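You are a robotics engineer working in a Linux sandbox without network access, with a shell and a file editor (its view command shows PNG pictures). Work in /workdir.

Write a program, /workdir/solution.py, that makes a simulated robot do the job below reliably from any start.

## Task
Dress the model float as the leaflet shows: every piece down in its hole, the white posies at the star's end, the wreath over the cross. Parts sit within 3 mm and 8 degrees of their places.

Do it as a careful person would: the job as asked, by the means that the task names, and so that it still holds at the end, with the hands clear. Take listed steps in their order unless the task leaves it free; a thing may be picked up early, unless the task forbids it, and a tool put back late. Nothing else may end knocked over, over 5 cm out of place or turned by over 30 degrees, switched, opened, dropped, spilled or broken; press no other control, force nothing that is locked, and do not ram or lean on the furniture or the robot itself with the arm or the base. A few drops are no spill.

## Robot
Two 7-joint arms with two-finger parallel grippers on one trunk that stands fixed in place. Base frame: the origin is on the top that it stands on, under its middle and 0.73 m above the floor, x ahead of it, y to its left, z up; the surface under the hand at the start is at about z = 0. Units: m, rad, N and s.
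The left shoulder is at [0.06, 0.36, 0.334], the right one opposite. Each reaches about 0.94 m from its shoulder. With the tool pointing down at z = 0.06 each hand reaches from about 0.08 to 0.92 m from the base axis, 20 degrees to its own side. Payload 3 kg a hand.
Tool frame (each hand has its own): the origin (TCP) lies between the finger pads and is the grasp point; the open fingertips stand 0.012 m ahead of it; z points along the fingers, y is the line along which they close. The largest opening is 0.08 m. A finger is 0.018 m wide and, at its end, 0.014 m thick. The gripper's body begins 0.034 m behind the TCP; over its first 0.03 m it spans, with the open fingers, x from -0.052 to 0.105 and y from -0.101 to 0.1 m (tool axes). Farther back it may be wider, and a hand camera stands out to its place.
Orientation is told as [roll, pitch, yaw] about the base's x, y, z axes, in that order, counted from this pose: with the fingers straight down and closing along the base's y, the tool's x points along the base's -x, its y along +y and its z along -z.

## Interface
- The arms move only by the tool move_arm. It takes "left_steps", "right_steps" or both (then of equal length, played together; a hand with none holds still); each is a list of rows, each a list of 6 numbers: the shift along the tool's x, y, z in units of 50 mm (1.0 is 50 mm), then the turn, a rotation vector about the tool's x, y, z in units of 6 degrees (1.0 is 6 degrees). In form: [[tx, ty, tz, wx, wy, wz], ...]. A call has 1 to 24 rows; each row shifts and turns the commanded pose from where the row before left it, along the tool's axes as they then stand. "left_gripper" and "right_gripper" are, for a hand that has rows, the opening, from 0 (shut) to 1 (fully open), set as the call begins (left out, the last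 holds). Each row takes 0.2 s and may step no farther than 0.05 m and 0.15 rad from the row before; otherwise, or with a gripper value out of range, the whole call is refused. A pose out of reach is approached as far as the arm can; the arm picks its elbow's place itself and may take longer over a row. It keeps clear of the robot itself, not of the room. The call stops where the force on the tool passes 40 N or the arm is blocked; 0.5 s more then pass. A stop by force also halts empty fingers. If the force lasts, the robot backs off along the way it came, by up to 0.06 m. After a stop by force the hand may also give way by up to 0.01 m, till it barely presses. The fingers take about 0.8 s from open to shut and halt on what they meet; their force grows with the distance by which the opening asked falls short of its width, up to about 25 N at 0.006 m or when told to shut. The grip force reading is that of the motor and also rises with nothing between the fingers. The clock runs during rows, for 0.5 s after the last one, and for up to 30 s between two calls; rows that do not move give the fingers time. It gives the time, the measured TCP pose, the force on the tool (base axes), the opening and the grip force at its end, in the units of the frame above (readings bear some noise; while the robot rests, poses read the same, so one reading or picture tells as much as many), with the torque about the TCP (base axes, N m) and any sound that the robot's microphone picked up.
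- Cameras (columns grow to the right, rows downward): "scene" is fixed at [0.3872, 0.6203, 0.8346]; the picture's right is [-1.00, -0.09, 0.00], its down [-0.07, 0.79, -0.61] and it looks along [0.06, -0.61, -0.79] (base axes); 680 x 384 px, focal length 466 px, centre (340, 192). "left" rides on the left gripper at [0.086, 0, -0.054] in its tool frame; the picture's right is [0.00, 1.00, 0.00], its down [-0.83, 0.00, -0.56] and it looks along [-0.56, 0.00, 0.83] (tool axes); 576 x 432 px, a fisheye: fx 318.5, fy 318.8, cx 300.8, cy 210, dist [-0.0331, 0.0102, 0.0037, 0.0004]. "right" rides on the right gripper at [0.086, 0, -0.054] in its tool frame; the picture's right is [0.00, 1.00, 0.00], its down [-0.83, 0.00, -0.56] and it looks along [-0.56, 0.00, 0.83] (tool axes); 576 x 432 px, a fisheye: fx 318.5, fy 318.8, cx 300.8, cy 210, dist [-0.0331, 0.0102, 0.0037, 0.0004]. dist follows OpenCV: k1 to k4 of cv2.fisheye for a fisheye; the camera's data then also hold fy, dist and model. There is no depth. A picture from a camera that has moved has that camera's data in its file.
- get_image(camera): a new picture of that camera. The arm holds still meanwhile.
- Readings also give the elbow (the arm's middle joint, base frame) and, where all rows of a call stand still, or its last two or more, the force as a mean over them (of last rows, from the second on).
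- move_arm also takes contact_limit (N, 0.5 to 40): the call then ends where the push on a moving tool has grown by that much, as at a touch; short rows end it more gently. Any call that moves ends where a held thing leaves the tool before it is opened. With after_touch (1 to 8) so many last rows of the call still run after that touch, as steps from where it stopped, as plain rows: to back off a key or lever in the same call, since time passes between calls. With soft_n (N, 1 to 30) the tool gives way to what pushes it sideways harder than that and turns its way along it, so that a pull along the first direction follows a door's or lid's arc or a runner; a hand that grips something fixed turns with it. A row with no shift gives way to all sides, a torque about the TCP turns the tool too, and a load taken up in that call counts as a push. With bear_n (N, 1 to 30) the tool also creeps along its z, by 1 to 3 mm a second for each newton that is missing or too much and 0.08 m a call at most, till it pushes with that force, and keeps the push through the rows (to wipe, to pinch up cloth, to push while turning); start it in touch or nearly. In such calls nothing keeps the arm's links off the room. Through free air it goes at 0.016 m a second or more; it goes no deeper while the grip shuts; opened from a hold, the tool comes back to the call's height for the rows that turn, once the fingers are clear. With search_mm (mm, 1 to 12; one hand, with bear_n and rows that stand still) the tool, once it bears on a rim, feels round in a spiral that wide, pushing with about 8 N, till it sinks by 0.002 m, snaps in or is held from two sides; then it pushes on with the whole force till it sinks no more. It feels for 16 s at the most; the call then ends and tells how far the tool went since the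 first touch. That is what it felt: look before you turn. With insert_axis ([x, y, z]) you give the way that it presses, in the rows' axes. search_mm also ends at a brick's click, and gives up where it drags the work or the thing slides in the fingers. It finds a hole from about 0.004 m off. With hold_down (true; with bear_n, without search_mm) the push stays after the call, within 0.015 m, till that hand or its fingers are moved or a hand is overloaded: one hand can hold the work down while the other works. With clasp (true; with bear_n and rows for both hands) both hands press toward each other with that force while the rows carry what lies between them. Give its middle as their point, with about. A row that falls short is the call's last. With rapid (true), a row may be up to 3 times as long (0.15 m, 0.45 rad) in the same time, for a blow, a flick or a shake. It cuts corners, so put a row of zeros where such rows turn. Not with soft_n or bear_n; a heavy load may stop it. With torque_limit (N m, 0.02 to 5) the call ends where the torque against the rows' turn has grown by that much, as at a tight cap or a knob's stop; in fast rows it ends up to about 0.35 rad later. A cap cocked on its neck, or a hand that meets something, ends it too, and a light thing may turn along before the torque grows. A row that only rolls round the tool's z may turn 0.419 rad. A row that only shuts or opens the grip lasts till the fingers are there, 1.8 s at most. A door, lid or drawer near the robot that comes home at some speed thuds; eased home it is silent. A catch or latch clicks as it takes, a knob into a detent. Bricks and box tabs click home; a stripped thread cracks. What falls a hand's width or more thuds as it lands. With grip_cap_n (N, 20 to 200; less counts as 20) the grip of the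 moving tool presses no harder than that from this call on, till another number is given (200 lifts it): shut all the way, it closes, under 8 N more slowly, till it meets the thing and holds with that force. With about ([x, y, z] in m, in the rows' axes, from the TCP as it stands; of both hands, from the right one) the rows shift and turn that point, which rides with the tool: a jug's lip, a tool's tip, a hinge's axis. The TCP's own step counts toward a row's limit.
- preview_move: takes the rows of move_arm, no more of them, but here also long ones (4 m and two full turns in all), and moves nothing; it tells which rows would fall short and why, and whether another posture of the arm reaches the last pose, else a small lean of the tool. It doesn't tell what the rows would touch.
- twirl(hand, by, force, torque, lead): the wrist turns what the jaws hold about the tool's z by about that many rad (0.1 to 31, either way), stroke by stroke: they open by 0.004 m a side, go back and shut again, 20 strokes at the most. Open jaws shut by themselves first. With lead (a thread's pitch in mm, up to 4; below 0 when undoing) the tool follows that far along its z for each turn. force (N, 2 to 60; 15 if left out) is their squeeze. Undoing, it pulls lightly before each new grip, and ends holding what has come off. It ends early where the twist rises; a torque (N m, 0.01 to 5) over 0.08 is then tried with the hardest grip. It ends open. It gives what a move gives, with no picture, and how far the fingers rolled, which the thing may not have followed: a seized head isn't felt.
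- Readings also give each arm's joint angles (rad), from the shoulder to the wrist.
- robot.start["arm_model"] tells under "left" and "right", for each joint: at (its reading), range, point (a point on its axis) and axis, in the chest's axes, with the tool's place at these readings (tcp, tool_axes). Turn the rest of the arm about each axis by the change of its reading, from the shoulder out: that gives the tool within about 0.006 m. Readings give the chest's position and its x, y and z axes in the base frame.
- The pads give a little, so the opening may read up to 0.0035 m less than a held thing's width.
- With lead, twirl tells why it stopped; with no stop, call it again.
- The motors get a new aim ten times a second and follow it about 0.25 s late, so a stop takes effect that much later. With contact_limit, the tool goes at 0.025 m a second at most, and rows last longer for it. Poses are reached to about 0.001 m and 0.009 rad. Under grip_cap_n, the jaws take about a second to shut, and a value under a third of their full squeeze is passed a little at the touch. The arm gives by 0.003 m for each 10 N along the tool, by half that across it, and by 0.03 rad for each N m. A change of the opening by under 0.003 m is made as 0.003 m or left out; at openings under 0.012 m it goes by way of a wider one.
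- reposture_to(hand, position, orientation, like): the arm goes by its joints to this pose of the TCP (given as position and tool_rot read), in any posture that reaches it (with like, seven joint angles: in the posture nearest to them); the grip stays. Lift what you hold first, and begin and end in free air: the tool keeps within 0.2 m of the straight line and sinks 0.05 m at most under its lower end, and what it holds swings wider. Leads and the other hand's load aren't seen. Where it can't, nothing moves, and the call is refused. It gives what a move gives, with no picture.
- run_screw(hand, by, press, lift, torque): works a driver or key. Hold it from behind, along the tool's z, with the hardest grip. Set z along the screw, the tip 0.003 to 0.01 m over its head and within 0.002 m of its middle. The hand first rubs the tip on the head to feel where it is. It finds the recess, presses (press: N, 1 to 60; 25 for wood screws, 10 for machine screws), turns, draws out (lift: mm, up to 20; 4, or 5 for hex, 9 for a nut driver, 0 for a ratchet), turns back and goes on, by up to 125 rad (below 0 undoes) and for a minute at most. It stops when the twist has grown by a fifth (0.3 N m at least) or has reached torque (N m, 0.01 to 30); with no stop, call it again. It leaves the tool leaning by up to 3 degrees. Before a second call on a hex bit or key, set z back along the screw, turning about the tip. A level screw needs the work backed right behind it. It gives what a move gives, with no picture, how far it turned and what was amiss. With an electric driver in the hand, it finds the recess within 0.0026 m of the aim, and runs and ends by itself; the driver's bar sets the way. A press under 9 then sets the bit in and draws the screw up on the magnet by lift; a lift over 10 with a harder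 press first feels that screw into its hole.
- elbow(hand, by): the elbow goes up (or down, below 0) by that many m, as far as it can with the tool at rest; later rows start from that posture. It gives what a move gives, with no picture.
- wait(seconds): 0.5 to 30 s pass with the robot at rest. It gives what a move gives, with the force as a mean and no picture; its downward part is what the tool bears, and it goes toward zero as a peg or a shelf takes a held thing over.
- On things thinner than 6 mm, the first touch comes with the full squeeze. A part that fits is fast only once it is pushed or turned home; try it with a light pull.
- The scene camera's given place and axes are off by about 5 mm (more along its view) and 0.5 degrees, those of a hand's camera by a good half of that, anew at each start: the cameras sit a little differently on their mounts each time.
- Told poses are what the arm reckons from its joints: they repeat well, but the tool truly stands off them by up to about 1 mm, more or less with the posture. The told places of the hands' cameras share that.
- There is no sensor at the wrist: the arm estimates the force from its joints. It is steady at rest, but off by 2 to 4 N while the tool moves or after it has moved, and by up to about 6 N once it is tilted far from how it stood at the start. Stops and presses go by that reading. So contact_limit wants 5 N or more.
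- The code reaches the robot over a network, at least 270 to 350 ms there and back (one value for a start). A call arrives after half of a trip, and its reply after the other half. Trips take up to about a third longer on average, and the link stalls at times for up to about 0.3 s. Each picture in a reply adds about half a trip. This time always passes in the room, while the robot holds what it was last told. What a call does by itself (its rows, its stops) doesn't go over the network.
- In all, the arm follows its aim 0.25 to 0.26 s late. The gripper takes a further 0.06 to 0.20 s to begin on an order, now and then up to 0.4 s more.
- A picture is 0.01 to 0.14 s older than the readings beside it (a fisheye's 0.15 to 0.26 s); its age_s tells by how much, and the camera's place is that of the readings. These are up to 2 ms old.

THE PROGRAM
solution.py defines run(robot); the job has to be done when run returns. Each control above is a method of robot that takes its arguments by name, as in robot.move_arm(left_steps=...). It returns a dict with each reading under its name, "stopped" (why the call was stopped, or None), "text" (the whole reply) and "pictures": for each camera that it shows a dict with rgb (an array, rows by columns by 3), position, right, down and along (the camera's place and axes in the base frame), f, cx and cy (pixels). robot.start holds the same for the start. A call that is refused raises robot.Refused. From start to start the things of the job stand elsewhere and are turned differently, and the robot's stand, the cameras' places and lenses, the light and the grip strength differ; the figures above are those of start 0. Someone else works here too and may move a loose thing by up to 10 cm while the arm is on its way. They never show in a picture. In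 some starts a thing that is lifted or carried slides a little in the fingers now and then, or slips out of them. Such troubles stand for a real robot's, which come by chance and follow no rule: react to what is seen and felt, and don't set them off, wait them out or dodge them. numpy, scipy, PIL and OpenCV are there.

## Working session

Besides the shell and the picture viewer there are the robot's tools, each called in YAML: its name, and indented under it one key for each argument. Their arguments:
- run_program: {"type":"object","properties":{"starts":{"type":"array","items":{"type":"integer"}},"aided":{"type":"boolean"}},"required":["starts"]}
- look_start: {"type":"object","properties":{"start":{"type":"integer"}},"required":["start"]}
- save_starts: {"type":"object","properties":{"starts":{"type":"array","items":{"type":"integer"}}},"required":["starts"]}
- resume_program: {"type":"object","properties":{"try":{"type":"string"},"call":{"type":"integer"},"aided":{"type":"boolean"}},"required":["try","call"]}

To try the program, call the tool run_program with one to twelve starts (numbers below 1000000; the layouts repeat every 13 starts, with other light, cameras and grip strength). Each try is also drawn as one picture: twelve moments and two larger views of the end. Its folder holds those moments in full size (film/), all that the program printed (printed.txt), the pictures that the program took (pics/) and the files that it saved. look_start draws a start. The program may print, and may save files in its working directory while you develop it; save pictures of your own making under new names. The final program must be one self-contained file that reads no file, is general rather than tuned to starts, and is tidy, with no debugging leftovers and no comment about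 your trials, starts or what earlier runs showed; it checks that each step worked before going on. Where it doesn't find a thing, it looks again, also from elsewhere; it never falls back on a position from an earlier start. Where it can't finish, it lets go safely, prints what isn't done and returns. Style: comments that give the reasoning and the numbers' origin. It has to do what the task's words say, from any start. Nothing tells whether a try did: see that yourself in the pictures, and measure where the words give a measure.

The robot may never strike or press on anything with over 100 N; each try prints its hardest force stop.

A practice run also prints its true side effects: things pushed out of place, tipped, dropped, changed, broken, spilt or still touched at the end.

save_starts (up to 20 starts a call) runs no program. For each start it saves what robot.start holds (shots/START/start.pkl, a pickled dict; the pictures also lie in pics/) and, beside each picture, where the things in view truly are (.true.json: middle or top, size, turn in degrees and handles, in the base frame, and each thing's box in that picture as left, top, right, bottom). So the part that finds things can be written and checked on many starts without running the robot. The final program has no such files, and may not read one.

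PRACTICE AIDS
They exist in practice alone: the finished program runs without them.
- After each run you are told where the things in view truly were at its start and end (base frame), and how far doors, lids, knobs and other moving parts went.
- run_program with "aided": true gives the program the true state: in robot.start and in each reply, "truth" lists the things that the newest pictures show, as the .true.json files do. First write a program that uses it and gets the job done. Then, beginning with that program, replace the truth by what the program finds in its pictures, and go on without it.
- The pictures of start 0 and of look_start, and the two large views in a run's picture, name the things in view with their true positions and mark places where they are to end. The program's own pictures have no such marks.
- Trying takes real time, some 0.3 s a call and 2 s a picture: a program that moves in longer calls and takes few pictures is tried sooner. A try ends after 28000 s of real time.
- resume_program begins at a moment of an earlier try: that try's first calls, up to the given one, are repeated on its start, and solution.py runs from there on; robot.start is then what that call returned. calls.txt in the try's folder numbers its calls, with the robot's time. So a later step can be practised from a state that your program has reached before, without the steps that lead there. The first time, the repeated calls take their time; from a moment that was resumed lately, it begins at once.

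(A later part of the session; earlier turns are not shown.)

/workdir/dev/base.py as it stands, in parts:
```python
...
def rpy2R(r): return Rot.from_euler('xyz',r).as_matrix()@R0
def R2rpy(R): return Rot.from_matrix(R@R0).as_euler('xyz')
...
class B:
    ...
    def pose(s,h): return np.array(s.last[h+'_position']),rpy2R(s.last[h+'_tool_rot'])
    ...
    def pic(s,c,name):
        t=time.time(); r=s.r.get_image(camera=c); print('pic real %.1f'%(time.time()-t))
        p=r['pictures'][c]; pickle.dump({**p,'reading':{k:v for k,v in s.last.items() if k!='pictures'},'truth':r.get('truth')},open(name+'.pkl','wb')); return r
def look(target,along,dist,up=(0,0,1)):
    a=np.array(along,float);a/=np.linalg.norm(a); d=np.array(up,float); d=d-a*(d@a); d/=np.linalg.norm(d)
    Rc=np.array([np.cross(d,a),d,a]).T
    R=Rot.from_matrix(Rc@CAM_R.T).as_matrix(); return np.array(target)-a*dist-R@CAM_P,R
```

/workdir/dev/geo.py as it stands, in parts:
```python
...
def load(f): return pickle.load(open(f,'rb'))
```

View /workdir/pics/a.png

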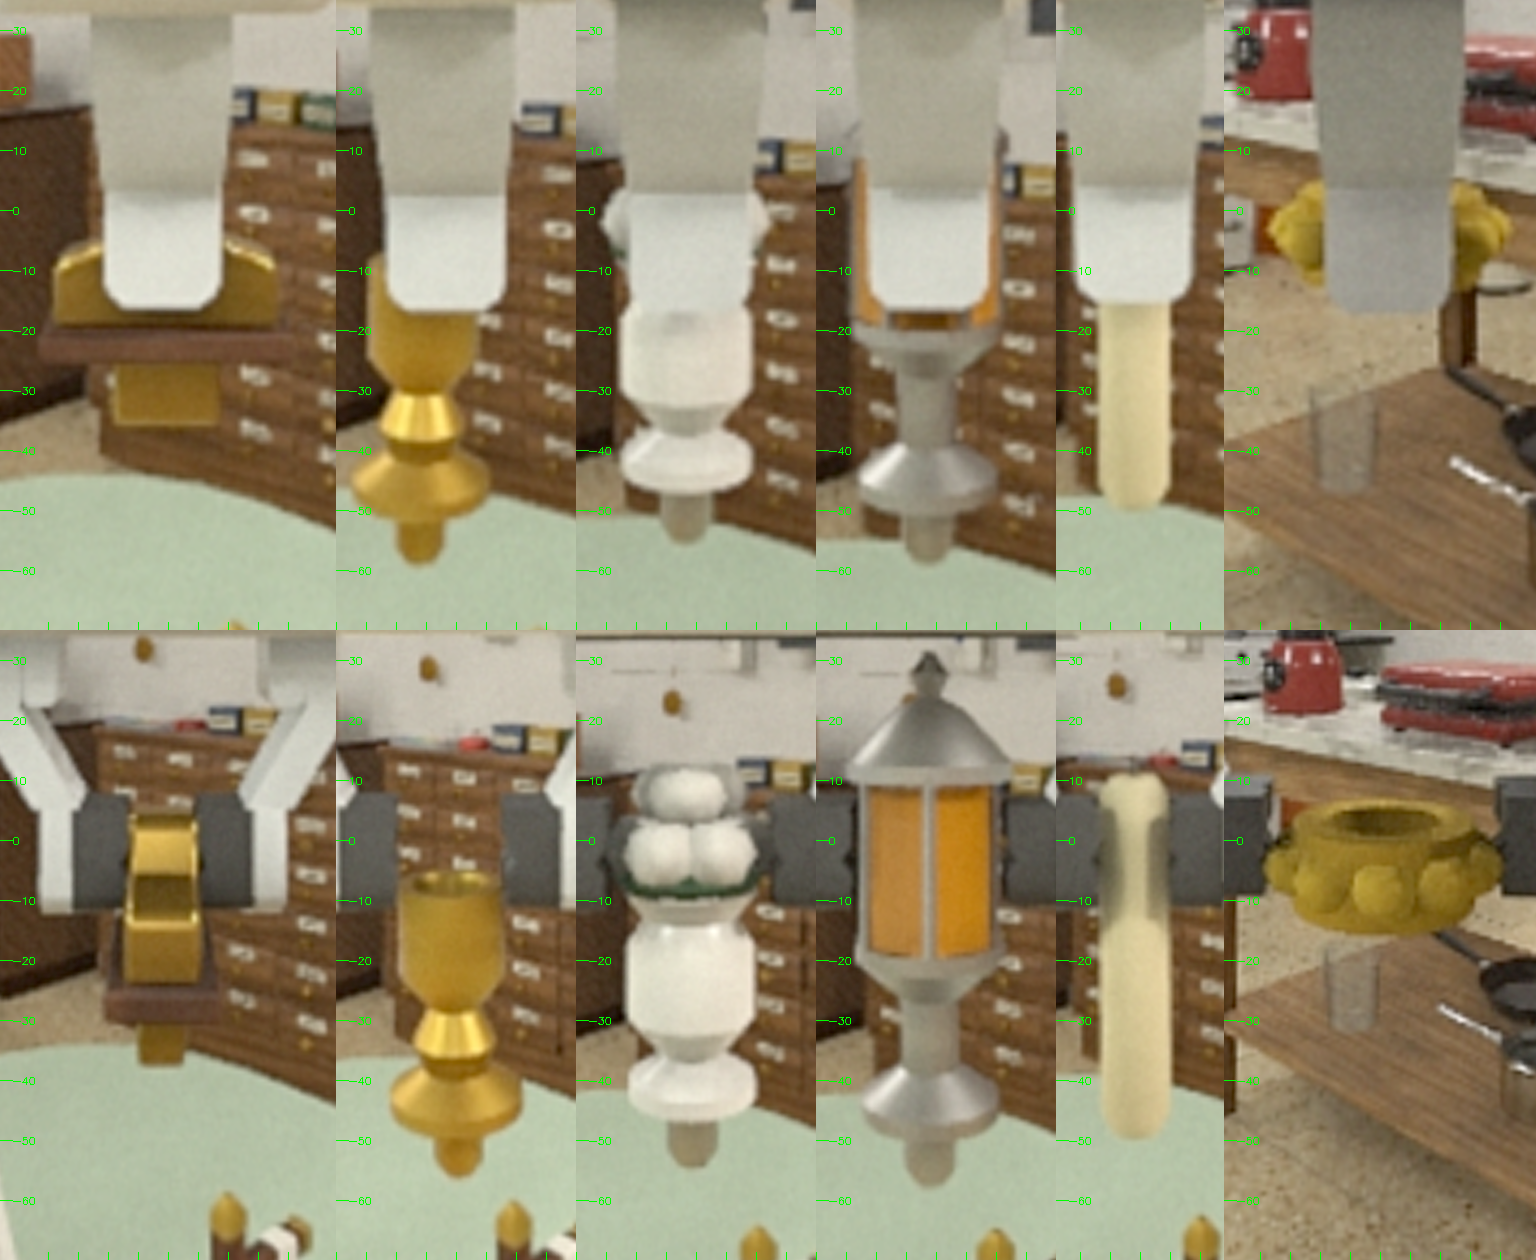

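View /workdir/pics/b.png

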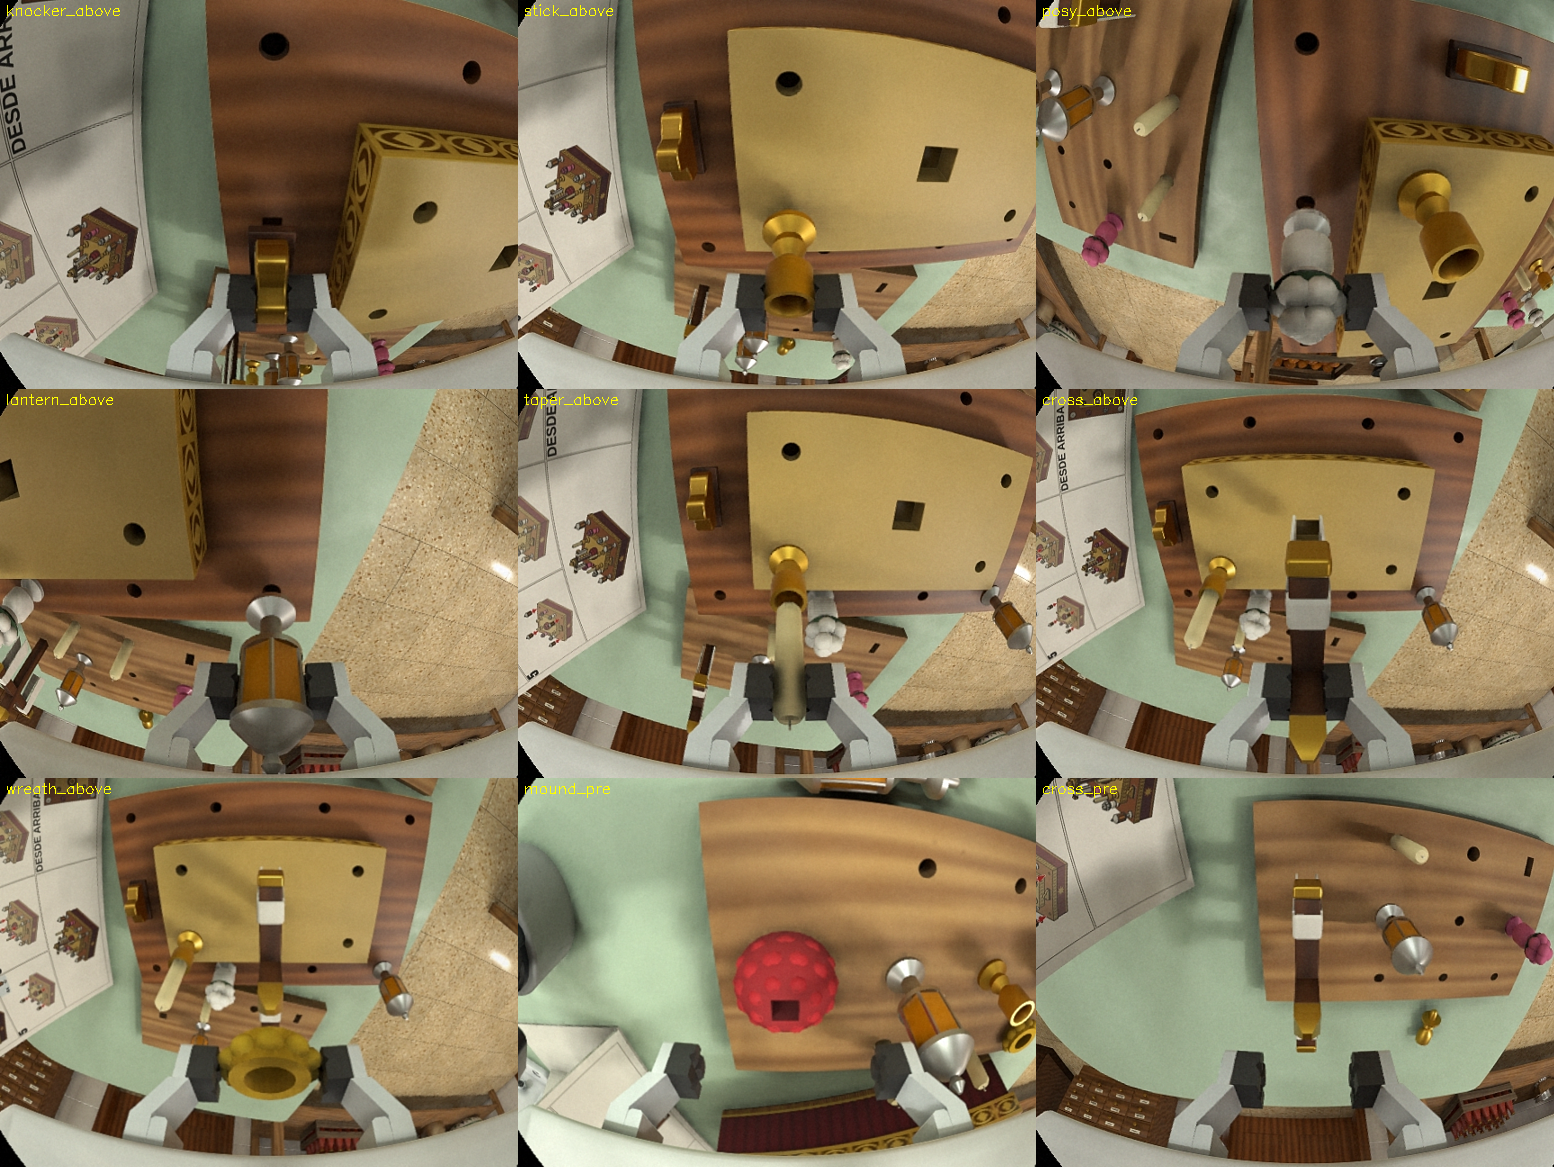

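```bash
cd /workdir; cat > dev/kin0.py <<'E'
class Kin:
    def __init__(s,start,h):
        m=start['arm_model'][h]; C=np.array(start['chest axes']).T; c=np.array(start['chest position'])
        s.at=np.array(m['at']); s.rng=np.array(m['range']); s.pt=np.array(m['point'])@C.T+c; a=np.array(m['axis'])@C.T; s.ax=a/np.linalg.norm(a,axis=1)[:,None]
        s.p=C@m['tcp']+c; s.R=Rot.from_matrix(C@np.array(m['tool_axes']).T).as_matrix()
        s.K=np.array([np.cross(np.eye(3),x) for x in s.ax]); s.rest=np.array([0,0,0,2.1,0,1.1,-0.785])
    def fk(s,q):
        d=q-s.at; R=np.broadcast_to(np.eye(3),(len(q),3,3)); t=np.zeros((len(q),3)); P=[];A=[]
        for i in range(7):
            P.append(R@s.pt[i]+t); A.append(R@s.ax[i])
            E=np.eye(3)+np.sin(d[:,i])[:,None,None]*s.K[i]+(1-np.cos(d[:,i]))[:,None,None]*(s.K[i]@s.K[i])
            R=R@E; t=P[-1]-R@s.pt[i]
        return R@s.p+t,R@s.R,np.stack(P,1),np.stack(A,1)
    def ik(s,p,R,n=60):
        q=np.tile(s.rest,(6,1)); q[:,6]=[-2.8,-.8,1.2]*2; q[3:,2]=0.6
        w=np.array([.3,.3,.6,.2,.6,.3,.05])
        for it in range(n):
            a,B,P,A=s.fk(q); e=np.c_[p-a,Rot.from_matrix(R@B.transpose(0,2,1)).as_rotvec()*.3]
            J=np.concatenate([np.cross(A,a[:,None]-P),A*.3],2).transpose(0,2,1)
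            z=(s.rest-q)*w*(0.3 if it<n-10 else 0)
            dq=z+(J.transpose(0,2,1)@np.linalg.solve(J@J.transpose(0,2,1)+1e-3*np.eye(6),(e-(J@z[...,None])[...,0])[...,None]))[...,0]
            q=np.clip(q+dq/np.maximum(1,np.abs(dq).max(1)/.4)[:,None],s.rng[:,0]+.1,s.rng[:,1]-.1)
        c=np.linalg.norm(e,axis=1)*1e3+(((q-s.rest)**2)*w).sum(1); i=c.argmin(); return q[i],np.linalg.norm(e[i])
def viewpose(tgt,yaw,pitch,dist):
    al=np.array([np.sin(pitch)*np.cos(yaw),np.sin(pitch)*np.sin(yaw),-np.cos(pitch)])
    up=np.array([np.cos(yaw),np.sin(yaw),0.])*np.cos(pitch)+np.array([0,0,np.sin(pitch)])
    return look(tgt,al,dist,up)
E
cat dev/base.py dev/kin0.py > solution.py; cat >> solution.py <<'E'
def run(robot):
    b=B(robot); K={h:Kin(robot.start,h) for h in ('left','right')}
    print('wall',time.time())
    def jump(h,p,R):
        q,e=K[h].ik(p,R); t=time.time()
        try: b.last=robot.reposture_to(hand=h,position=[float(x) for x in p],orientation=[float(x) for x in R2rpy(R)],like=[float(x) for x in q])
        except robot.Refused as x: print('refused',x,p,q.round(2),e); return False
        pp,RR=b.pose(h); print(h,'t',b.last['t'],'real %.1f'%(time.time()-t),p.round(2),'err',((pp-p)*1000).round(1),np.degrees(Rot.from_matrix(RR@R.T).as_rotvec()).round(2),b.last['stopped'],q.round(2),(b.last[h+'_joint angles']-q).round(2),round(e,4)); return True
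    jump('left',np.array([0.42,0.45,0.36]),rpy2R([0,0,0]))
    d=np.radians
    for i,(x,y,yaw,pi,D) in enumerate([(0.66,-0.3,45,0,.39),(0.7,-0.15,0,0.15,.39),(0.55,-0.38,-45,0,.39),(0.43,0.0,45,0,.39),(0.43,0.0,-60,0.1,.39),(0.43,0.02,110,0.3,.37),(0.55,-0.12,45,0,.28),(0.68,-0.25,45,0,.26)]):
        if jump('right',*viewpose([x,y,0],d(yaw),pi,D)): b.pic('right','r%d'%i)
    jump('right',np.array([0.5,-0.45,0.36]),rpy2R([0,0,0]))
    for i,(x,y,yaw,pi,D) in enumerate([(0.3,0.3,0,0.1,.39),(0.45,0.02,45,0,.39),(0.43,0.0,-45,0,.39),(0.4,0.02,-120,0.2,.38),(0.15,0.17,-135,0.25,.39),(0.2,0.2,-45,0,.39),(0.3,0.17,-45,0,.27),(0.16,0.2,-135,0.35,.26)]):
        if jump('left',*viewpose([x,y,0],d(yaw),pi,D)): b.pic('left','l%d'%i)
    jump('left',np.array([0.42,0.45,0.36]),rpy2R([0,0,0]))
    b.pic('scene','sc')
    print('wall',time.time())
E
```

```text
(no output)
```

run_program:
  starts: [0,1,2,3]
  aided: true

```text
start 0: the program ran to its end; ended at 51 s after 35 calls; force stops 0; side effects: none; picture: runs/007_start0/film.png
truly, at the start (base frame, m): model float middle [0.446, -0.024, 0.054], turned 136.0 degrees; white posy middle [0.717, -0.156, 0.044], turned 135.0 degrees; pink posy middle [0.661, -0.347, 0.013], turned 97.0 degrees; brass knocker middle [0.629, -0.068, 0.029], turned 135.0 degrees; gilt candlestick middle [0.669, -0.204, 0.034], turned 135.0 degrees; gilt candlestick middle [0.777, -0.211, 0.026], turned 21.0 degrees; little taper middle [0.581, -0.116, 0.037], turned 135.0 degrees; little lantern middle [0.621, -0.252, 0.054], turned 135.0 degrees; little lantern middle [0.577, -0.208, 0.054], turned 135.0 degrees; little taper middle [0.533, -0.164, 0.037], turned 135.0 degrees; wooden cross middle [0.529,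 -0.256, 0.076], turned 135.0 degrees; yellow wreath middle [0.334, 0.187, 0.027], turned 132.0 degrees; pink posy middle [0.292, 0.233, 0.044], turned 132.0 degrees; white posy middle [0.25, 0.279, 0.044], turned 132.0 degrees; little taper middle [0.283, 0.142, 0.037], turned 132.0 degrees; gilt candlestick middle [0.242, 0.188, 0.034], turned 132.0 degrees
truly, at the end (base frame, m): model float middle [0.446, -0.024, 0.054], turned 136.0 degrees; white posy middle [0.717, -0.156, 0.044], turned 135.0 degrees; pink posy middle [0.661, -0.347, 0.013], turned 97.0 degrees; brass knocker middle [0.629, -0.068, 0.029], turned 135.0 degrees; gilt candlestick middle [0.669, -0.204, 0.034], turned 135.0 degrees; gilt candlestick middle [0.777, -0.211, 0.026], turned 21.0 degrees; little taper middle [0.581, -0.116, 0.037], turned 135.0 degrees; little lantern middle [0.621, -0.252, 0.054], turned 135.0 degrees; little lantern middle [0.577, -0.208, 0.054], turned 135.0 degrees; little taper middle [0.533, -0.164, 0.037], turned 135.0 degrees; wooden cross middle [0.529, -0.256, 0.076], turned 135.0 degrees; yellow wreath middle [0.334, 0.187, 0.027], turned 132.0 degrees; pink posy middle [0.292, 0.233, 0.044], turned 132.0 degrees; white posy middle [0.25, 0.279, 0.044], turned 132.0 degrees; little taper middle [0.283, 0.142, 0.037], turned 132.0 degrees; gilt candlestick middle [0.242, 0.188, 0.034], turned 132.0 degrees
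-0.28] None [ 0.43 -0.07  0.18  2.28  0.62  0.99  1.29] [ 0.08 -0.   -0.08  0.   -0.01 -0.    0.01] 0.0
pic real 1.0
right t 20.8 real 1.9 [ 0.44 -0.02  0.28] err [ 0.   0.3 -0.3] [-0.03 -0.13  0.16] None [ 0.55  0.03  0.26  2.16 -0.31  1.1  -0.95] [ 0.05 -0.   -0.05  0.   -0.   -0.   -0.  ] 0.0
pic real 1.1
right t 23.4 real 1.1 [ 0.58 -0.09  0.19] err [-0.1  0.2 -0.3] [-0.05  0.05 -0.19] None [ 0.48  0.63  0.06  1.5  -0.17  1.6  -0.2 ] [ 0.  0. -0. -0.  0.  0.  0.] 0.0
pic real 0.9
right t 25.6 real 1.0 [ 0.71 -0.22  0.17] err [ 0.  -0.5 -0.6] [ 0.19  0.28 -0.25] None [ 0.34  0.93 -0.08  1.05 -0.22  1.7  -0.47] [-0.03  0.    0.04 -0.01 -0.03  0.01  0.01] 0.0
pic real 1.0
right t 29.2 real 1.5 [ 0.5  -0.45  0.36] err [-0.1 -0.3  0.5] [0.   0.   0.11] None [-0.14 -0.32 -0.05  2.34 -0.02  1.12 -0.19] [ 0.02 -0.   -0.02 -0.   -0.01  0.    0.  ] 0.0
left t 30.7 real 0.7 [0.31 0.3  0.3 ] err [-0.3  0.3  0.1] [-0.1  -0.22 -0.06] None [ 0.12 -0.55  0.05  2.65  0.1   1.53  0.13] [-0.   -0.01  0.    0.    0.   -0.   -0.  ] 0.0
pic real 0.9
left t 33.3 real 1.1 [0.48 0.05 0.3 ] err [-0.2 -0.3 -0.3] [ 0.16  0.17 -0.36] None [0.29 0.07 0.17 2.1  0.58 1.25 0.98] [-0.03  0.    0.03 -0.   -0.01  0.    0.  ] 0.0
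pic real 0.9
left t 36.1 real 1.2 [ 0.46 -0.03  0.3 ] err [-0.6 -0.6 -0.2] [-0.08 -0.15 -0.3 ] None [ 0.63  0.46  0.19  1.49 -0.07  1.8   0.04] [-0.02  0.    0.03  0.   -0.01 -0.    0.01] 0.0
pic real 1.1
left t 39.0 real 1.2 [0.41 0.03 0.29] err [-0.4  0.1 -0. ] [-0.04 -0.1  -0.14] None [ 0.55 -0.09  0.32  2.28 -0.39  1.12 -1.02] [-0. -0.  0.  0. -0. -0. -0.] 0.0
pic real 0.8
left t 42.3 real 1.4 [0.17 0.19 0.3 ] err [-0.5 -0.1  0.2] [ 0.01 -0.01  0.18] None [ 0.94 -1.2   0.32  2.94 -0.04  1.4  -1.3 ] [ 0.04  0.02 -0.04  0.08 -0.03 -0.    0.04] 0.0488
pic real 1.0
left t 45.4 real 1.3 [0.23 0.17 0.3 ] err [ 0.3 -0.  -0.1] [0.09 0.09 0.02] None [ 0.56 -0.49  0.25  2.61  0.09  1.61 -0.07] [-0.01  0.    0.01 -0.    0.    0.   -0.  ] 0.0
pic real 1.1
left t 47.8 real 1.0 [0.33 0.14 0.18] err [-0.1  0.1  0. ] [0.09 0.09 0.02] None [ 0.47  0.02  0.23  2.46 -0.05  1.26 -0.05] [-0.02  0.    0.02 -0.   -0.    0.    0.  ] 0.0
pic real 1.1
refused it found no way there; nothing moved [0.17345385 0.21345385 0.17079148] [ 1.18 -1.63  0.21  2.94 -0.02  1.5  -1.23] 0.2776892587069722
left t 50.8 real 1.1 [0.42 0.45 0.36] err [0.2 0.3 0. ] [-0.    0.17  0.17] None [-0.19 -0.57 -0.05  2.55 -0.03  1.16 -0.22] [ 0.  0. -0. -0. -0.  0.  0.] 0.0
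pic real 0.6
wall 1798831305.0178707

start 1: the program ran to its end; ended at 55 s after 35 calls; force stops 0; side effects: none; picture: runs/007_start1/film.png
truly, at the start (base frame, m): model float middle [0.406, -0.005, 0.054], turned 134.0 degrees; white posy middle [0.685, -0.256, 0.013], turned -24.0 degrees; pink posy middle [0.649, -0.331, 0.013], turned -177.0 degrees; brass knocker middle [0.629, -0.068, 0.029], turned 135.0 degrees; gilt candlestick middle [0.572, -0.386, 0.011], turned 26.0 degrees; gilt candlestick middle [0.738, -0.237, 0.026], turned -144.0 degrees; little taper middle [0.581, -0.116, 0.037], turned 135.0 degrees; little lantern middle [0.621, -0.252, 0.054], turned 135.0 degrees; little lantern middle [0.577, -0.208, 0.054], turned 135.0 degrees; little taper middle [0.533, -0.164, 0.037], turned 135.0 degrees; wooden cross middle [0.529, -0.256, 0.076], turned 135.0 degrees; yellow wreath middle [0.356, 0.205, 0.027], turned 135.0 degrees; pink posy middle [0.313, 0.249, 0.044], turned 135.0 degrees; white posy middle [0.269, 0.293, 0.044], turned 135.0 degrees; little taper middle [0.308, 0.157, 0.037], turned 135.0 degrees; gilt candlestick middle [0.12, 0.204, 0.026], turned 58.0 degrees
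truly, at the end (base frame, m): model float middle [0.406, -0.005, 0.054], turned 134.0 degrees; white posy middle [0.685, -0.256, 0.013], turned -24.0 degrees; pink posy middle [0.649, -0.331, 0.013], turned -177.0 degrees; brass knocker middle [0.629, -0.068, 0.029], turned 135.0 degrees; gilt candlestick middle [0.572, -0.386, 0.011], turned 26.0 degrees; gilt candlestick middle [0.738, -0.237, 0.026], turned -144.0 degrees; little taper middle [0.581, -0.116, 0.037], turned 135.0 degrees; little lantern middle [0.621, -0.252, 0.054], turned 135.0 degrees; little lantern middle [0.577, -0.208, 0.054], turned 135.0 degrees; little taper middle [0.533, -0.164, 0.037], turned 135.0 degrees; wooden cross middle [0.529, -0.256, 0.076], turned 135.0 degrees; yellow wreath middle [0.356, 0.205, 0.027], turned 135.0 degrees; pink posy middle [0.313, 0.249, 0.044], turned 135.0 degrees; white posy middle [0.269, 0.293, 0.044], turned 135.0 degrees; little taper middle [0.308, 0.157, 0.037], turned 135.0 degrees; gilt candlestick middle [0.12, 0.204, 0.026], turned 58.0 degrees
0.43 -0.07  0.18  2.28  0.62  0.99  1.29] [ 0.09  0.   -0.09 -0.   -0.01 -0.    0.  ] 0.0
pic real 1.0
right t 22.2 real 2.0 [ 0.44 -0.02  0.28] err [ 0.2 -0.6 -0. ] [-0.01  0.17 -0.16] None [ 0.55  0.03  0.26  2.16 -0.31  1.1  -0.95] [ 0.05 -0.   -0.05 -0.    0.    0.   -0.  ] 0.0
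pic real 0.9
right t 24.8 real 1.2 [ 0.58 -0.09  0.19] err [ 0.2 -0.1  0.3] [ 0.03 -0.03 -0.08] None [ 0.48  0.63  0.06  1.5  -0.17  1.6  -0.2 ] [ 0.  0. -0. -0.  0.  0. -0.] 0.0
pic real 0.9
right t 27.1 real 1.0 [ 0.71 -0.22  0.17] err [ 0.   0.1 -0.8] [ 0.21 -0.01 -0.  ] None [ 0.34  0.93 -0.08  1.05 -0.22  1.7  -0.47] [-0.03  0.    0.05 -0.   -0.03  0.01  0.01] 0.0
pic real 0.9
right t 30.7 real 1.6 [ 0.5  -0.45  0.36] err [-0.6  0.2  0.4] [ 0.   -0.11  0.  ] None [-0.14 -0.32 -0.05  2.34 -0.02  1.12 -0.19] [ 0.02 -0.   -0.02  0.   -0.01 -0.    0.01] 0.0
left t 33.0 real 1.2 [0.31 0.3  0.3 ] err [ 0.1  0.4 -0.5] [-0.2  -0.1   0.11] None [ 0.12 -0.55  0.05  2.65  0.1   1.53  0.13] [-0. -0. -0.  0.  0. -0. -0.] 0.0
pic real 0.9
left t 35.7 real 1.2 [0.48 0.05 0.3 ] err [ 0.3 -0.2 -0.3] [ 0.11 -0.11 -0.19] None [0.29 0.07 0.17 2.1  0.58 1.25 0.98] [-0.03  0.    0.03 -0.   -0.01 -0.   -0.  ] 0.0
pic real 1.0
left t 38.5 real 1.2 [ 0.46 -0.03  0.3 ] err [0.6 0.3 0.3] [ 0.02 -0.25 -0.05] None [ 0.63  0.46  0.19  1.49 -0.07  1.8   0.04] [-0.03  0.    0.04  0.   -0.02 -0.    0.01] 0.0
pic real 0.9
left t 41.5 real 1.2 [0.41 0.03 0.29] err [ 0.3 -0.   0.4] [-0.09  0.05 -0.21] None [ 0.55 -0.09  0.32  2.28 -0.39  1.12 -1.02] [-0.02 -0.    0.02 -0.    0.   -0.   -0.01] 0.0
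pic real 1.0
left t 44.8 real 1.5 [0.17 0.19 0.3 ] err [0.  0.4 0. ] [ 0.13 -0.13 -0.16] None [ 0.94 -1.2   0.32  2.94 -0.04  1.4  -1.3 ] [ 0.04  0.02 -0.04  0.08 -0.04 -0.    0.04] 0.0492
pic real 0.9
left t 47.9 real 1.3 [0.23 0.17 0.3 ] err [ 0.1 -0.2  0.3] [-0.13  0.07 -0.11] None [ 0.56 -0.49  0.25  2.61  0.09  1.61 -0.07] [-0.01 -0.    0.01 -0.    0.    0.   -0.01] 0.0
pic real 1.2
left t 50.3 real 0.9 [0.33 0.14 0.18] err [0.3 0.2 0. ] [0.13 0.13 0.08] None [ 0.47  0.02  0.23  2.46 -0.05  1.26 -0.05] [-0.01  0.    0.01 -0.   -0.    0.    0.  ] 0.0
pic real 0.9
refused it found no way there; nothing moved [0.17345385 0.21345385 0.17079148] [ 1.18 -1.63  0.21  2.94 -0.02  1.5  -1.22] 0.2777455809811378
left t 54.0 real 1.3 [0.42 0.45 0.36] err [ 0.4 -0.5 -0.7] [-0.06  0.   -0.11] None [-0.19 -0.57 -0.05  2.55 -0.03  1.16 -0.22] [ 0.01  0.   -0.01 -0.   -0.   -0.    0.  ] 0.0
pic real 0.8
wall 1798831307.1642597

start 2: the program ran to its end; ended at 56 s after 35 calls; force stops 0; side effects: none; picture: runs/007_start2/film.png
truly, at the start (base frame, m): model float middle [0.399, -0.036, 0.054], turned 150.0 degrees; white posy middle [0.684, -0.294, 0.013], turned 168.0 degrees; pink posy middle [0.657, -0.346, 0.013], turned -99.0 degrees; brass knocker middle [0.69, -0.004, 0.009], turned -42.0 degrees; gilt candlestick middle [0.736, -0.223, 0.026], turned -63.0 degrees; gilt candlestick middle [0.765, -0.188, 0.026], turned -125.0 degrees; little taper middle [0.581, -0.116, 0.037], turned 135.0 degrees; little lantern middle [0.621, -0.252, 0.054], turned 135.0 degrees; little lantern middle [0.577, -0.208, 0.054], turned 135.0 degrees; little taper middle [0.533, -0.164, 0.037], turned 135.0 degrees; wooden cross middle [0.529, -0.256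, 0.076], turned 135.0 degrees; yellow wreath middle [0.346, 0.19, 0.027], turned 133.0 degrees; pink posy middle [0.304, 0.235, 0.044], turned 133.0 degrees; white posy middle [0.261, 0.28, 0.044], turned 133.0 degrees; little taper middle [0.296, 0.143, 0.037], turned 133.0 degrees; gilt candlestick middle [0.254, 0.189, 0.034], turned 133.0 degrees
truly, at the end (base frame, m): model float middle [0.399, -0.036, 0.054], turned 150.0 degrees; white posy middle [0.684, -0.294, 0.013], turned 168.0 degrees; pink posy middle [0.657, -0.346, 0.013], turned -99.0 degrees; brass knocker middle [0.69, -0.004, 0.009], turned -42.0 degrees; gilt candlestick middle [0.736, -0.223, 0.026], turned -63.0 degrees; gilt candlestick middle [0.765, -0.188, 0.026], turned -125.0 degrees; little taper middle [0.581, -0.116, 0.037], turned 135.0 degrees; little lantern middle [0.621, -0.252, 0.054], turned 135.0 degrees; little lantern middle [0.577, -0.208, 0.054], turned 135.0 degrees; little taper middle [0.533, -0.164, 0.037], turned 135.0 degrees; wooden cross middle [0.529, -0.256, 0.076], turned 135.0 degrees; yellow wreath middle [0.346, 0.19, 0.027], turned 133.0 degrees; pink posy middle [0.304, 0.235, 0.044], turned 133.0 degrees; white posy middle [0.261, 0.28, 0.044], turned 133.0 degrees; little taper middle [0.296, 0.143, 0.037], turned 133.0 degrees; gilt candlestick middle [0.254, 0.189, 0.034], turned 133.0 degrees
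8  2.28  0.62  0.99  1.29] [ 0.09  0.   -0.09 -0.   -0.01 -0.    0.01] 0.0
pic real 1.0
right t 23.0 real 2.2 [ 0.44 -0.02  0.28] err [ 0.3 -0.3 -0.4] [-0.07  0.15 -0.27] None [ 0.55  0.03  0.26  2.16 -0.31  1.1  -0.95] [ 0.05  0.   -0.06 -0.    0.    0.   -0.  ] 0.0
pic real 1.1
right t 25.7 real 1.2 [ 0.58 -0.09  0.19] err [ 0.2 -0.8  0.2] [ 0.03 -0.03 -0.19] None [ 0.48  0.63  0.06  1.5  -0.17  1.6  -0.2 ] [ 0.   -0.   -0.01  0.    0.01 -0.    0.  ] 0.0
pic real 0.9
right t 28.8 real 1.4 [ 0.71 -0.22  0.17] err [-0.2  1.   0.3] [ 0.21 -0.01  0.11] None [ 0.34  0.93 -0.08  1.05 -0.22  1.7  -0.47] [-0.02 -0.    0.04 -0.   -0.03  0.    0.01] 0.0
pic real 0.9
right t 32.7 real 1.9 [ 0.5  -0.45  0.36] err [-0.5  0.4  0.1] [ 0.    0.   -0.23] None [-0.14 -0.32 -0.05  2.34 -0.02  1.12 -0.19] [ 0.02 -0.   -0.02  0.   -0.01  0.    0.01] 0.0
left t 34.3 real 0.9 [0.31 0.3  0.3 ] err [-0.1 -0.1 -0.3] [ 0.1  -0.1  -0.17] None [ 0.12 -0.55  0.05  2.65  0.1   1.53  0.13] [-0. -0.  0.  0. -0. -0. -0.] 0.0
pic real 1.1
left t 37.2 real 1.3 [0.48 0.05 0.3 ] err [ 0.  -0.1 -0.2] [-0.05  0.05 -0.02] None [0.29 0.07 0.17 2.1  0.58 1.25 0.98] [-0.03  0.    0.03  0.   -0.   -0.    0.  ] 0.0
pic real 0.9
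left t 40.1 real 1.3 [ 0.46 -0.03  0.3 ] err [-0.3 -0.1  0.1] [-0.12  0.22 -0.04] None [ 0.63  0.46  0.19  1.49 -0.07  1.8   0.04] [-0.01  0.    0.01 -0.   -0.    0.   -0.  ] 0.0
pic real 0.9
left t 43.1 real 1.4 [0.41 0.03 0.29] err [0.3 0.1 0.1] [ 0.04  0.04 -0.18] None [ 0.55 -0.09  0.32  2.28 -0.39  1.12 -1.02] [ 0.02  0.   -0.02 -0.   -0.    0.   -0.  ] 0.0
pic real 0.9
left t 46.6 real 1.4 [0.17 0.19 0.3 ] err [0.2 0.1 0.1] [-0.03  0.03 -0.1 ] None [ 0.94 -1.2   0.32  2.94 -0.04  1.4  -1.3 ] [ 0.04  0.02 -0.04  0.08 -0.04 -0.01  0.04] 0.0491
pic real 1.1
left t 49.8 real 1.4 [0.23 0.17 0.3 ] err [-0.1  0.2  0.2] [-0.07  0.    0.11] None [ 0.56 -0.49  0.25  2.61  0.09  1.61 -0.07] [-0.01 -0.    0.01 -0.    0.    0.   -0.  ] 0.0
pic real 0.9
left t 52.3 real 1.0 [0.33 0.14 0.18] err [0.4 0.2 0.4] [ 0.3  -0.04  0.15] None [ 0.47  0.02  0.23  2.46 -0.05  1.26 -0.05] [-0.02  0.    0.02 -0.   -0.    0.    0.  ] 0.0
pic real 0.9
refused it found no way there; nothing moved [0.17345385 0.21345385 0.17079148] [ 1.18 -1.63  0.21  2.94 -0.02  1.5  -1.22] 0.27766584212487655
left t 55.5 real 1.1 [0.42 0.45 0.36] err [-0.2  0.3 -0.3] [0.   0.   0.11] None [-0.19 -0.57 -0.05  2.55 -0.03  1.16 -0.22] [ 0.01  0.   -0.01  0.   -0.01 -0.    0.01] 0.0
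pic real 0.7
wall 1798831307.5758412

start 3: the program ran to its end; ended at 56 s after 35 calls; force stops 0; side effects: none; picture: runs/007_start3/film.png
truly, at the start (base frame, m): model float middle [0.451, 0.031, 0.054], turned -60.0 degrees; white posy middle [0.64, -0.332, 0.013], turned 169.0 degrees; pink posy middle [0.744, -0.237, 0.013], turned 153.0 degrees; brass knocker middle [0.752, -0.068, 0.009], turned -51.0 degrees; gilt candlestick middle [0.703, -0.275, 0.026], turned -49.0 degrees; gilt candlestick middle [0.625, -0.16, 0.034], turned 135.0 degrees; little taper middle [0.581, -0.116, 0.037], turned 135.0 degrees; little lantern middle [0.621, -0.252, 0.054], turned 135.0 degrees; little lantern middle [0.577, -0.208, 0.054], turned 135.0 degrees; little taper middle [0.533, -0.164, 0.037], turned 135.0 degrees; wooden cross middle [0.529, -0.256, 0.076], turned 135.0 degrees; yellow wreath middle [0.356, 0.205, 0.027], turned 135.0 degrees; pink posy middle [0.313, 0.249, 0.044], turned 135.0 degrees; white posy middle [0.269, 0.293, 0.044], turned 135.0 degrees; little taper middle [0.308, 0.157, 0.037], turned 135.0 degrees; gilt candlestick middle [0.264, 0.201, 0.034], turned 135.0 degrees
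truly, at the end (base frame, m): model float middle [0.451, 0.031, 0.054], turned -60.0 degrees; white posy middle [0.64, -0.332, 0.013], turned 169.0 degrees; pink posy middle [0.744, -0.237, 0.013], turned 153.0 degrees; brass knocker middle [0.752, -0.068, 0.009], turned -51.0 degrees; gilt candlestick middle [0.703, -0.275, 0.026], turned -49.0 degrees; gilt candlestick middle [0.625, -0.16, 0.034], turned 135.0 degrees; little taper middle [0.581, -0.116, 0.037], turned 135.0 degrees; little lantern middle [0.621, -0.252, 0.054], turned 135.0 degrees; little lantern middle [0.577, -0.208, 0.054], turned 135.0 degrees; little taper middle [0.533, -0.164, 0.037], turned 135.0 degrees; wooden cross middle [0.529, -0.256, 0.076], turned 135.0 degrees; yellow wreath middle [0.356, 0.205, 0.027], turned 135.0 degrees; pink posy middle [0.313, 0.249, 0.044], turned 135.0 degrees; white posy middle [0.269, 0.293, 0.044], turned 135.0 degrees; little taper middle [0.308, 0.157, 0.037], turned 135.0 degrees; gilt candlestick middle [0.264, 0.201, 0.034], turned 135.0 degrees
.28  0.62  0.99  1.29] [ 0.09 -0.   -0.09  0.01 -0.   -0.01  0.  ] 0.0
pic real 1.1
right t 22.1 real 2.1 [ 0.44 -0.02  0.28] err [ 0.1  0.2 -0.1] [ 0.08 -0.09  0.27] None [ 0.55  0.03  0.26  2.16 -0.31  1.1  -0.95] [ 0.05 -0.   -0.05  0.    0.   -0.   -0.  ] 0.0
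pic real 1.0
right t 24.9 real 1.1 [ 0.58 -0.09  0.19] err [ 0.2 -0.2 -0.4] [ 0.13  0.07 -0.23] None [ 0.48  0.63  0.06  1.5  -0.17  1.6  -0.2 ] [ 0.    0.   -0.   -0.    0.01 -0.    0.  ] 0.0
pic real 0.9
right t 27.4 real 1.0 [ 0.71 -0.22  0.17] err [ 0.4 -0.4  0.2] [ 0.07  0.   -0.17] None [ 0.34  0.93 -0.08  1.05 -0.22  1.7  -0.47] [-0.03  0.    0.04 -0.01 -0.03  0.01  0.01] 0.0
pic real 0.9
right t 31.2 real 1.7 [ 0.5  -0.45  0.36] err [-0.1 -0.3  0.3] [ 0.23  0.11 -0.  ] None [-0.14 -0.32 -0.05  2.34 -0.02  1.12 -0.19] [ 0.03  0.   -0.03 -0.   -0.01  0.    0.01] 0.0
left t 32.8 real 0.8 [0.31 0.3  0.3 ] err [-0.3 -0.4  0.5] [ 0.25 -0.1  -0.02] None [ 0.12 -0.55  0.05  2.65  0.1   1.53  0.13] [-0. -0.  0.  0. -0. -0.  0.] 0.0
pic real 0.9
left t 35.8 real 1.3 [0.48 0.05 0.3 ] err [-0.5 -0.5 -0.5] [-0.11 -0.02  0.16] None [0.29 0.07 0.17 2.1  0.58 1.25 0.98] [-0.03 -0.    0.03  0.    0.   -0.    0.  ] 0.0
pic real 1.0
left t 38.7 real 1.3 [ 0.46 -0.03  0.3 ] err [ 0.2 -0.3  0.1] [ 0.23  0.03 -0.19] None [ 0.63  0.46  0.19  1.49 -0.07  1.8   0.04] [-0.02  0.01  0.02 -0.   -0.01  0.    0.01] 0.0
pic real 1.0
left t 41.8 real 1.3 [0.41 0.03 0.29] err [-0.9  0.2 -0.1] [-0.2  -0.13 -0.07] None [ 0.56 -0.09  0.32  2.28 -0.39  1.12 -1.02] [ 0.   -0.01 -0.    0.01  0.   -0.01 -0.  ] 0.0
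pic real 1.0
left t 45.3 real 1.4 [0.17 0.19 0.3 ] err [0.1 0.  0. ] [ 0.32 -0.02 -0.02] None [ 0.94 -1.2   0.32  2.94 -0.04  1.4  -1.3 ] [ 0.04  0.02 -0.04  0.08 -0.04 -0.    0.04] 0.0485
pic real 1.0
left t 48.6 real 1.4 [0.23 0.17 0.3 ] err [-0.1 -0.4  0.1] [ 0.11 -0.02  0.02] None [ 0.56 -0.49  0.25  2.61  0.09  1.61 -0.07] [-0.01 -0.    0.01 -0.    0.    0.   -0.  ] 0.0
pic real 1.0
left t 51.2 real 1.0 [0.33 0.14 0.18] err [-0.1 -0.6 -0.2] [0.24 0.1  0.02] None [ 0.47  0.02  0.23  2.46 -0.05  1.26 -0.05] [-0.02  0.    0.02 -0.   -0.    0.    0.  ] 0.0
pic real 1.1
refused it found no way there; nothing moved [0.17345385 0.21345385 0.17079148] [ 1.18 -1.63  0.22  2.94 -0.02  1.5  -1.23] 0.2778317609955158
left t 55.1 real 1.5 [0.42 0.45 0.36] err [ 0.5 -0.9  0. ] [ 0.   -0.06  0.  ] None [-0.19 -0.57 -0.05  2.55 -0.03  1.16 -0.22] [ 0.01  0.   -0.01 -0.   -0.   -0.    0.01] 0.0
pic real 0.7
wall 1798831306.995809
```

```bash
cd /workdir; sed -i 's/^R0=np.diag.*/&\n_L=open("log.txt","w")\ndef print(*a): _L.write(" ".join(map(str,a))+"\\n"); _L.flush()/' solution.py; sed -i 's/,(0.16,0.2,-135,0.35,.26)/,(0.14,0.16,-90,0.3,.3)/' solution.py; head -6 solution.py; python3 - <<'E'
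import pickle,glob
S=set()
for f in glob.glob('runs/007_start0/*.pkl'):
    for t in pickle.load(open(f,'rb'))['truth'] or []: S.add((t['name'],tuple(t['centre']),tuple(t['size'])))
print(len(S)); print([s for s in S if s[1][1]>0.02])
E
```

```text
import numpy as np, time, pickle, json
from scipy.spatial.transform import Rotation as Rot
R0=np.diag([-1.,1,-1])
_L=open("log.txt","w")
def print(*a): _L.write(" ".join(map(str,a))+"\n"); _L.flush()
def rpy2R(r): return Rot.from_euler('xyz',r).as_matrix()@R0
16
[('white posy', (0.25, 0.279, 0.044), (0.03, 0.03, 0.072)), ('little taper', (0.283, 0.142, 0.037), (0.012, 0.012, 0.061)), ('pink posy', (0.292, 0.233, 0.044), (0.03, 0.03, 0.072)), ('gilt candlestick', (0.242, 0.188, 0.034), (0.024, 0.024, 0.052)), ('yellow wreath', (0.334, 0.187, 0.027), (0.04, 0.04, 0.014))]
```

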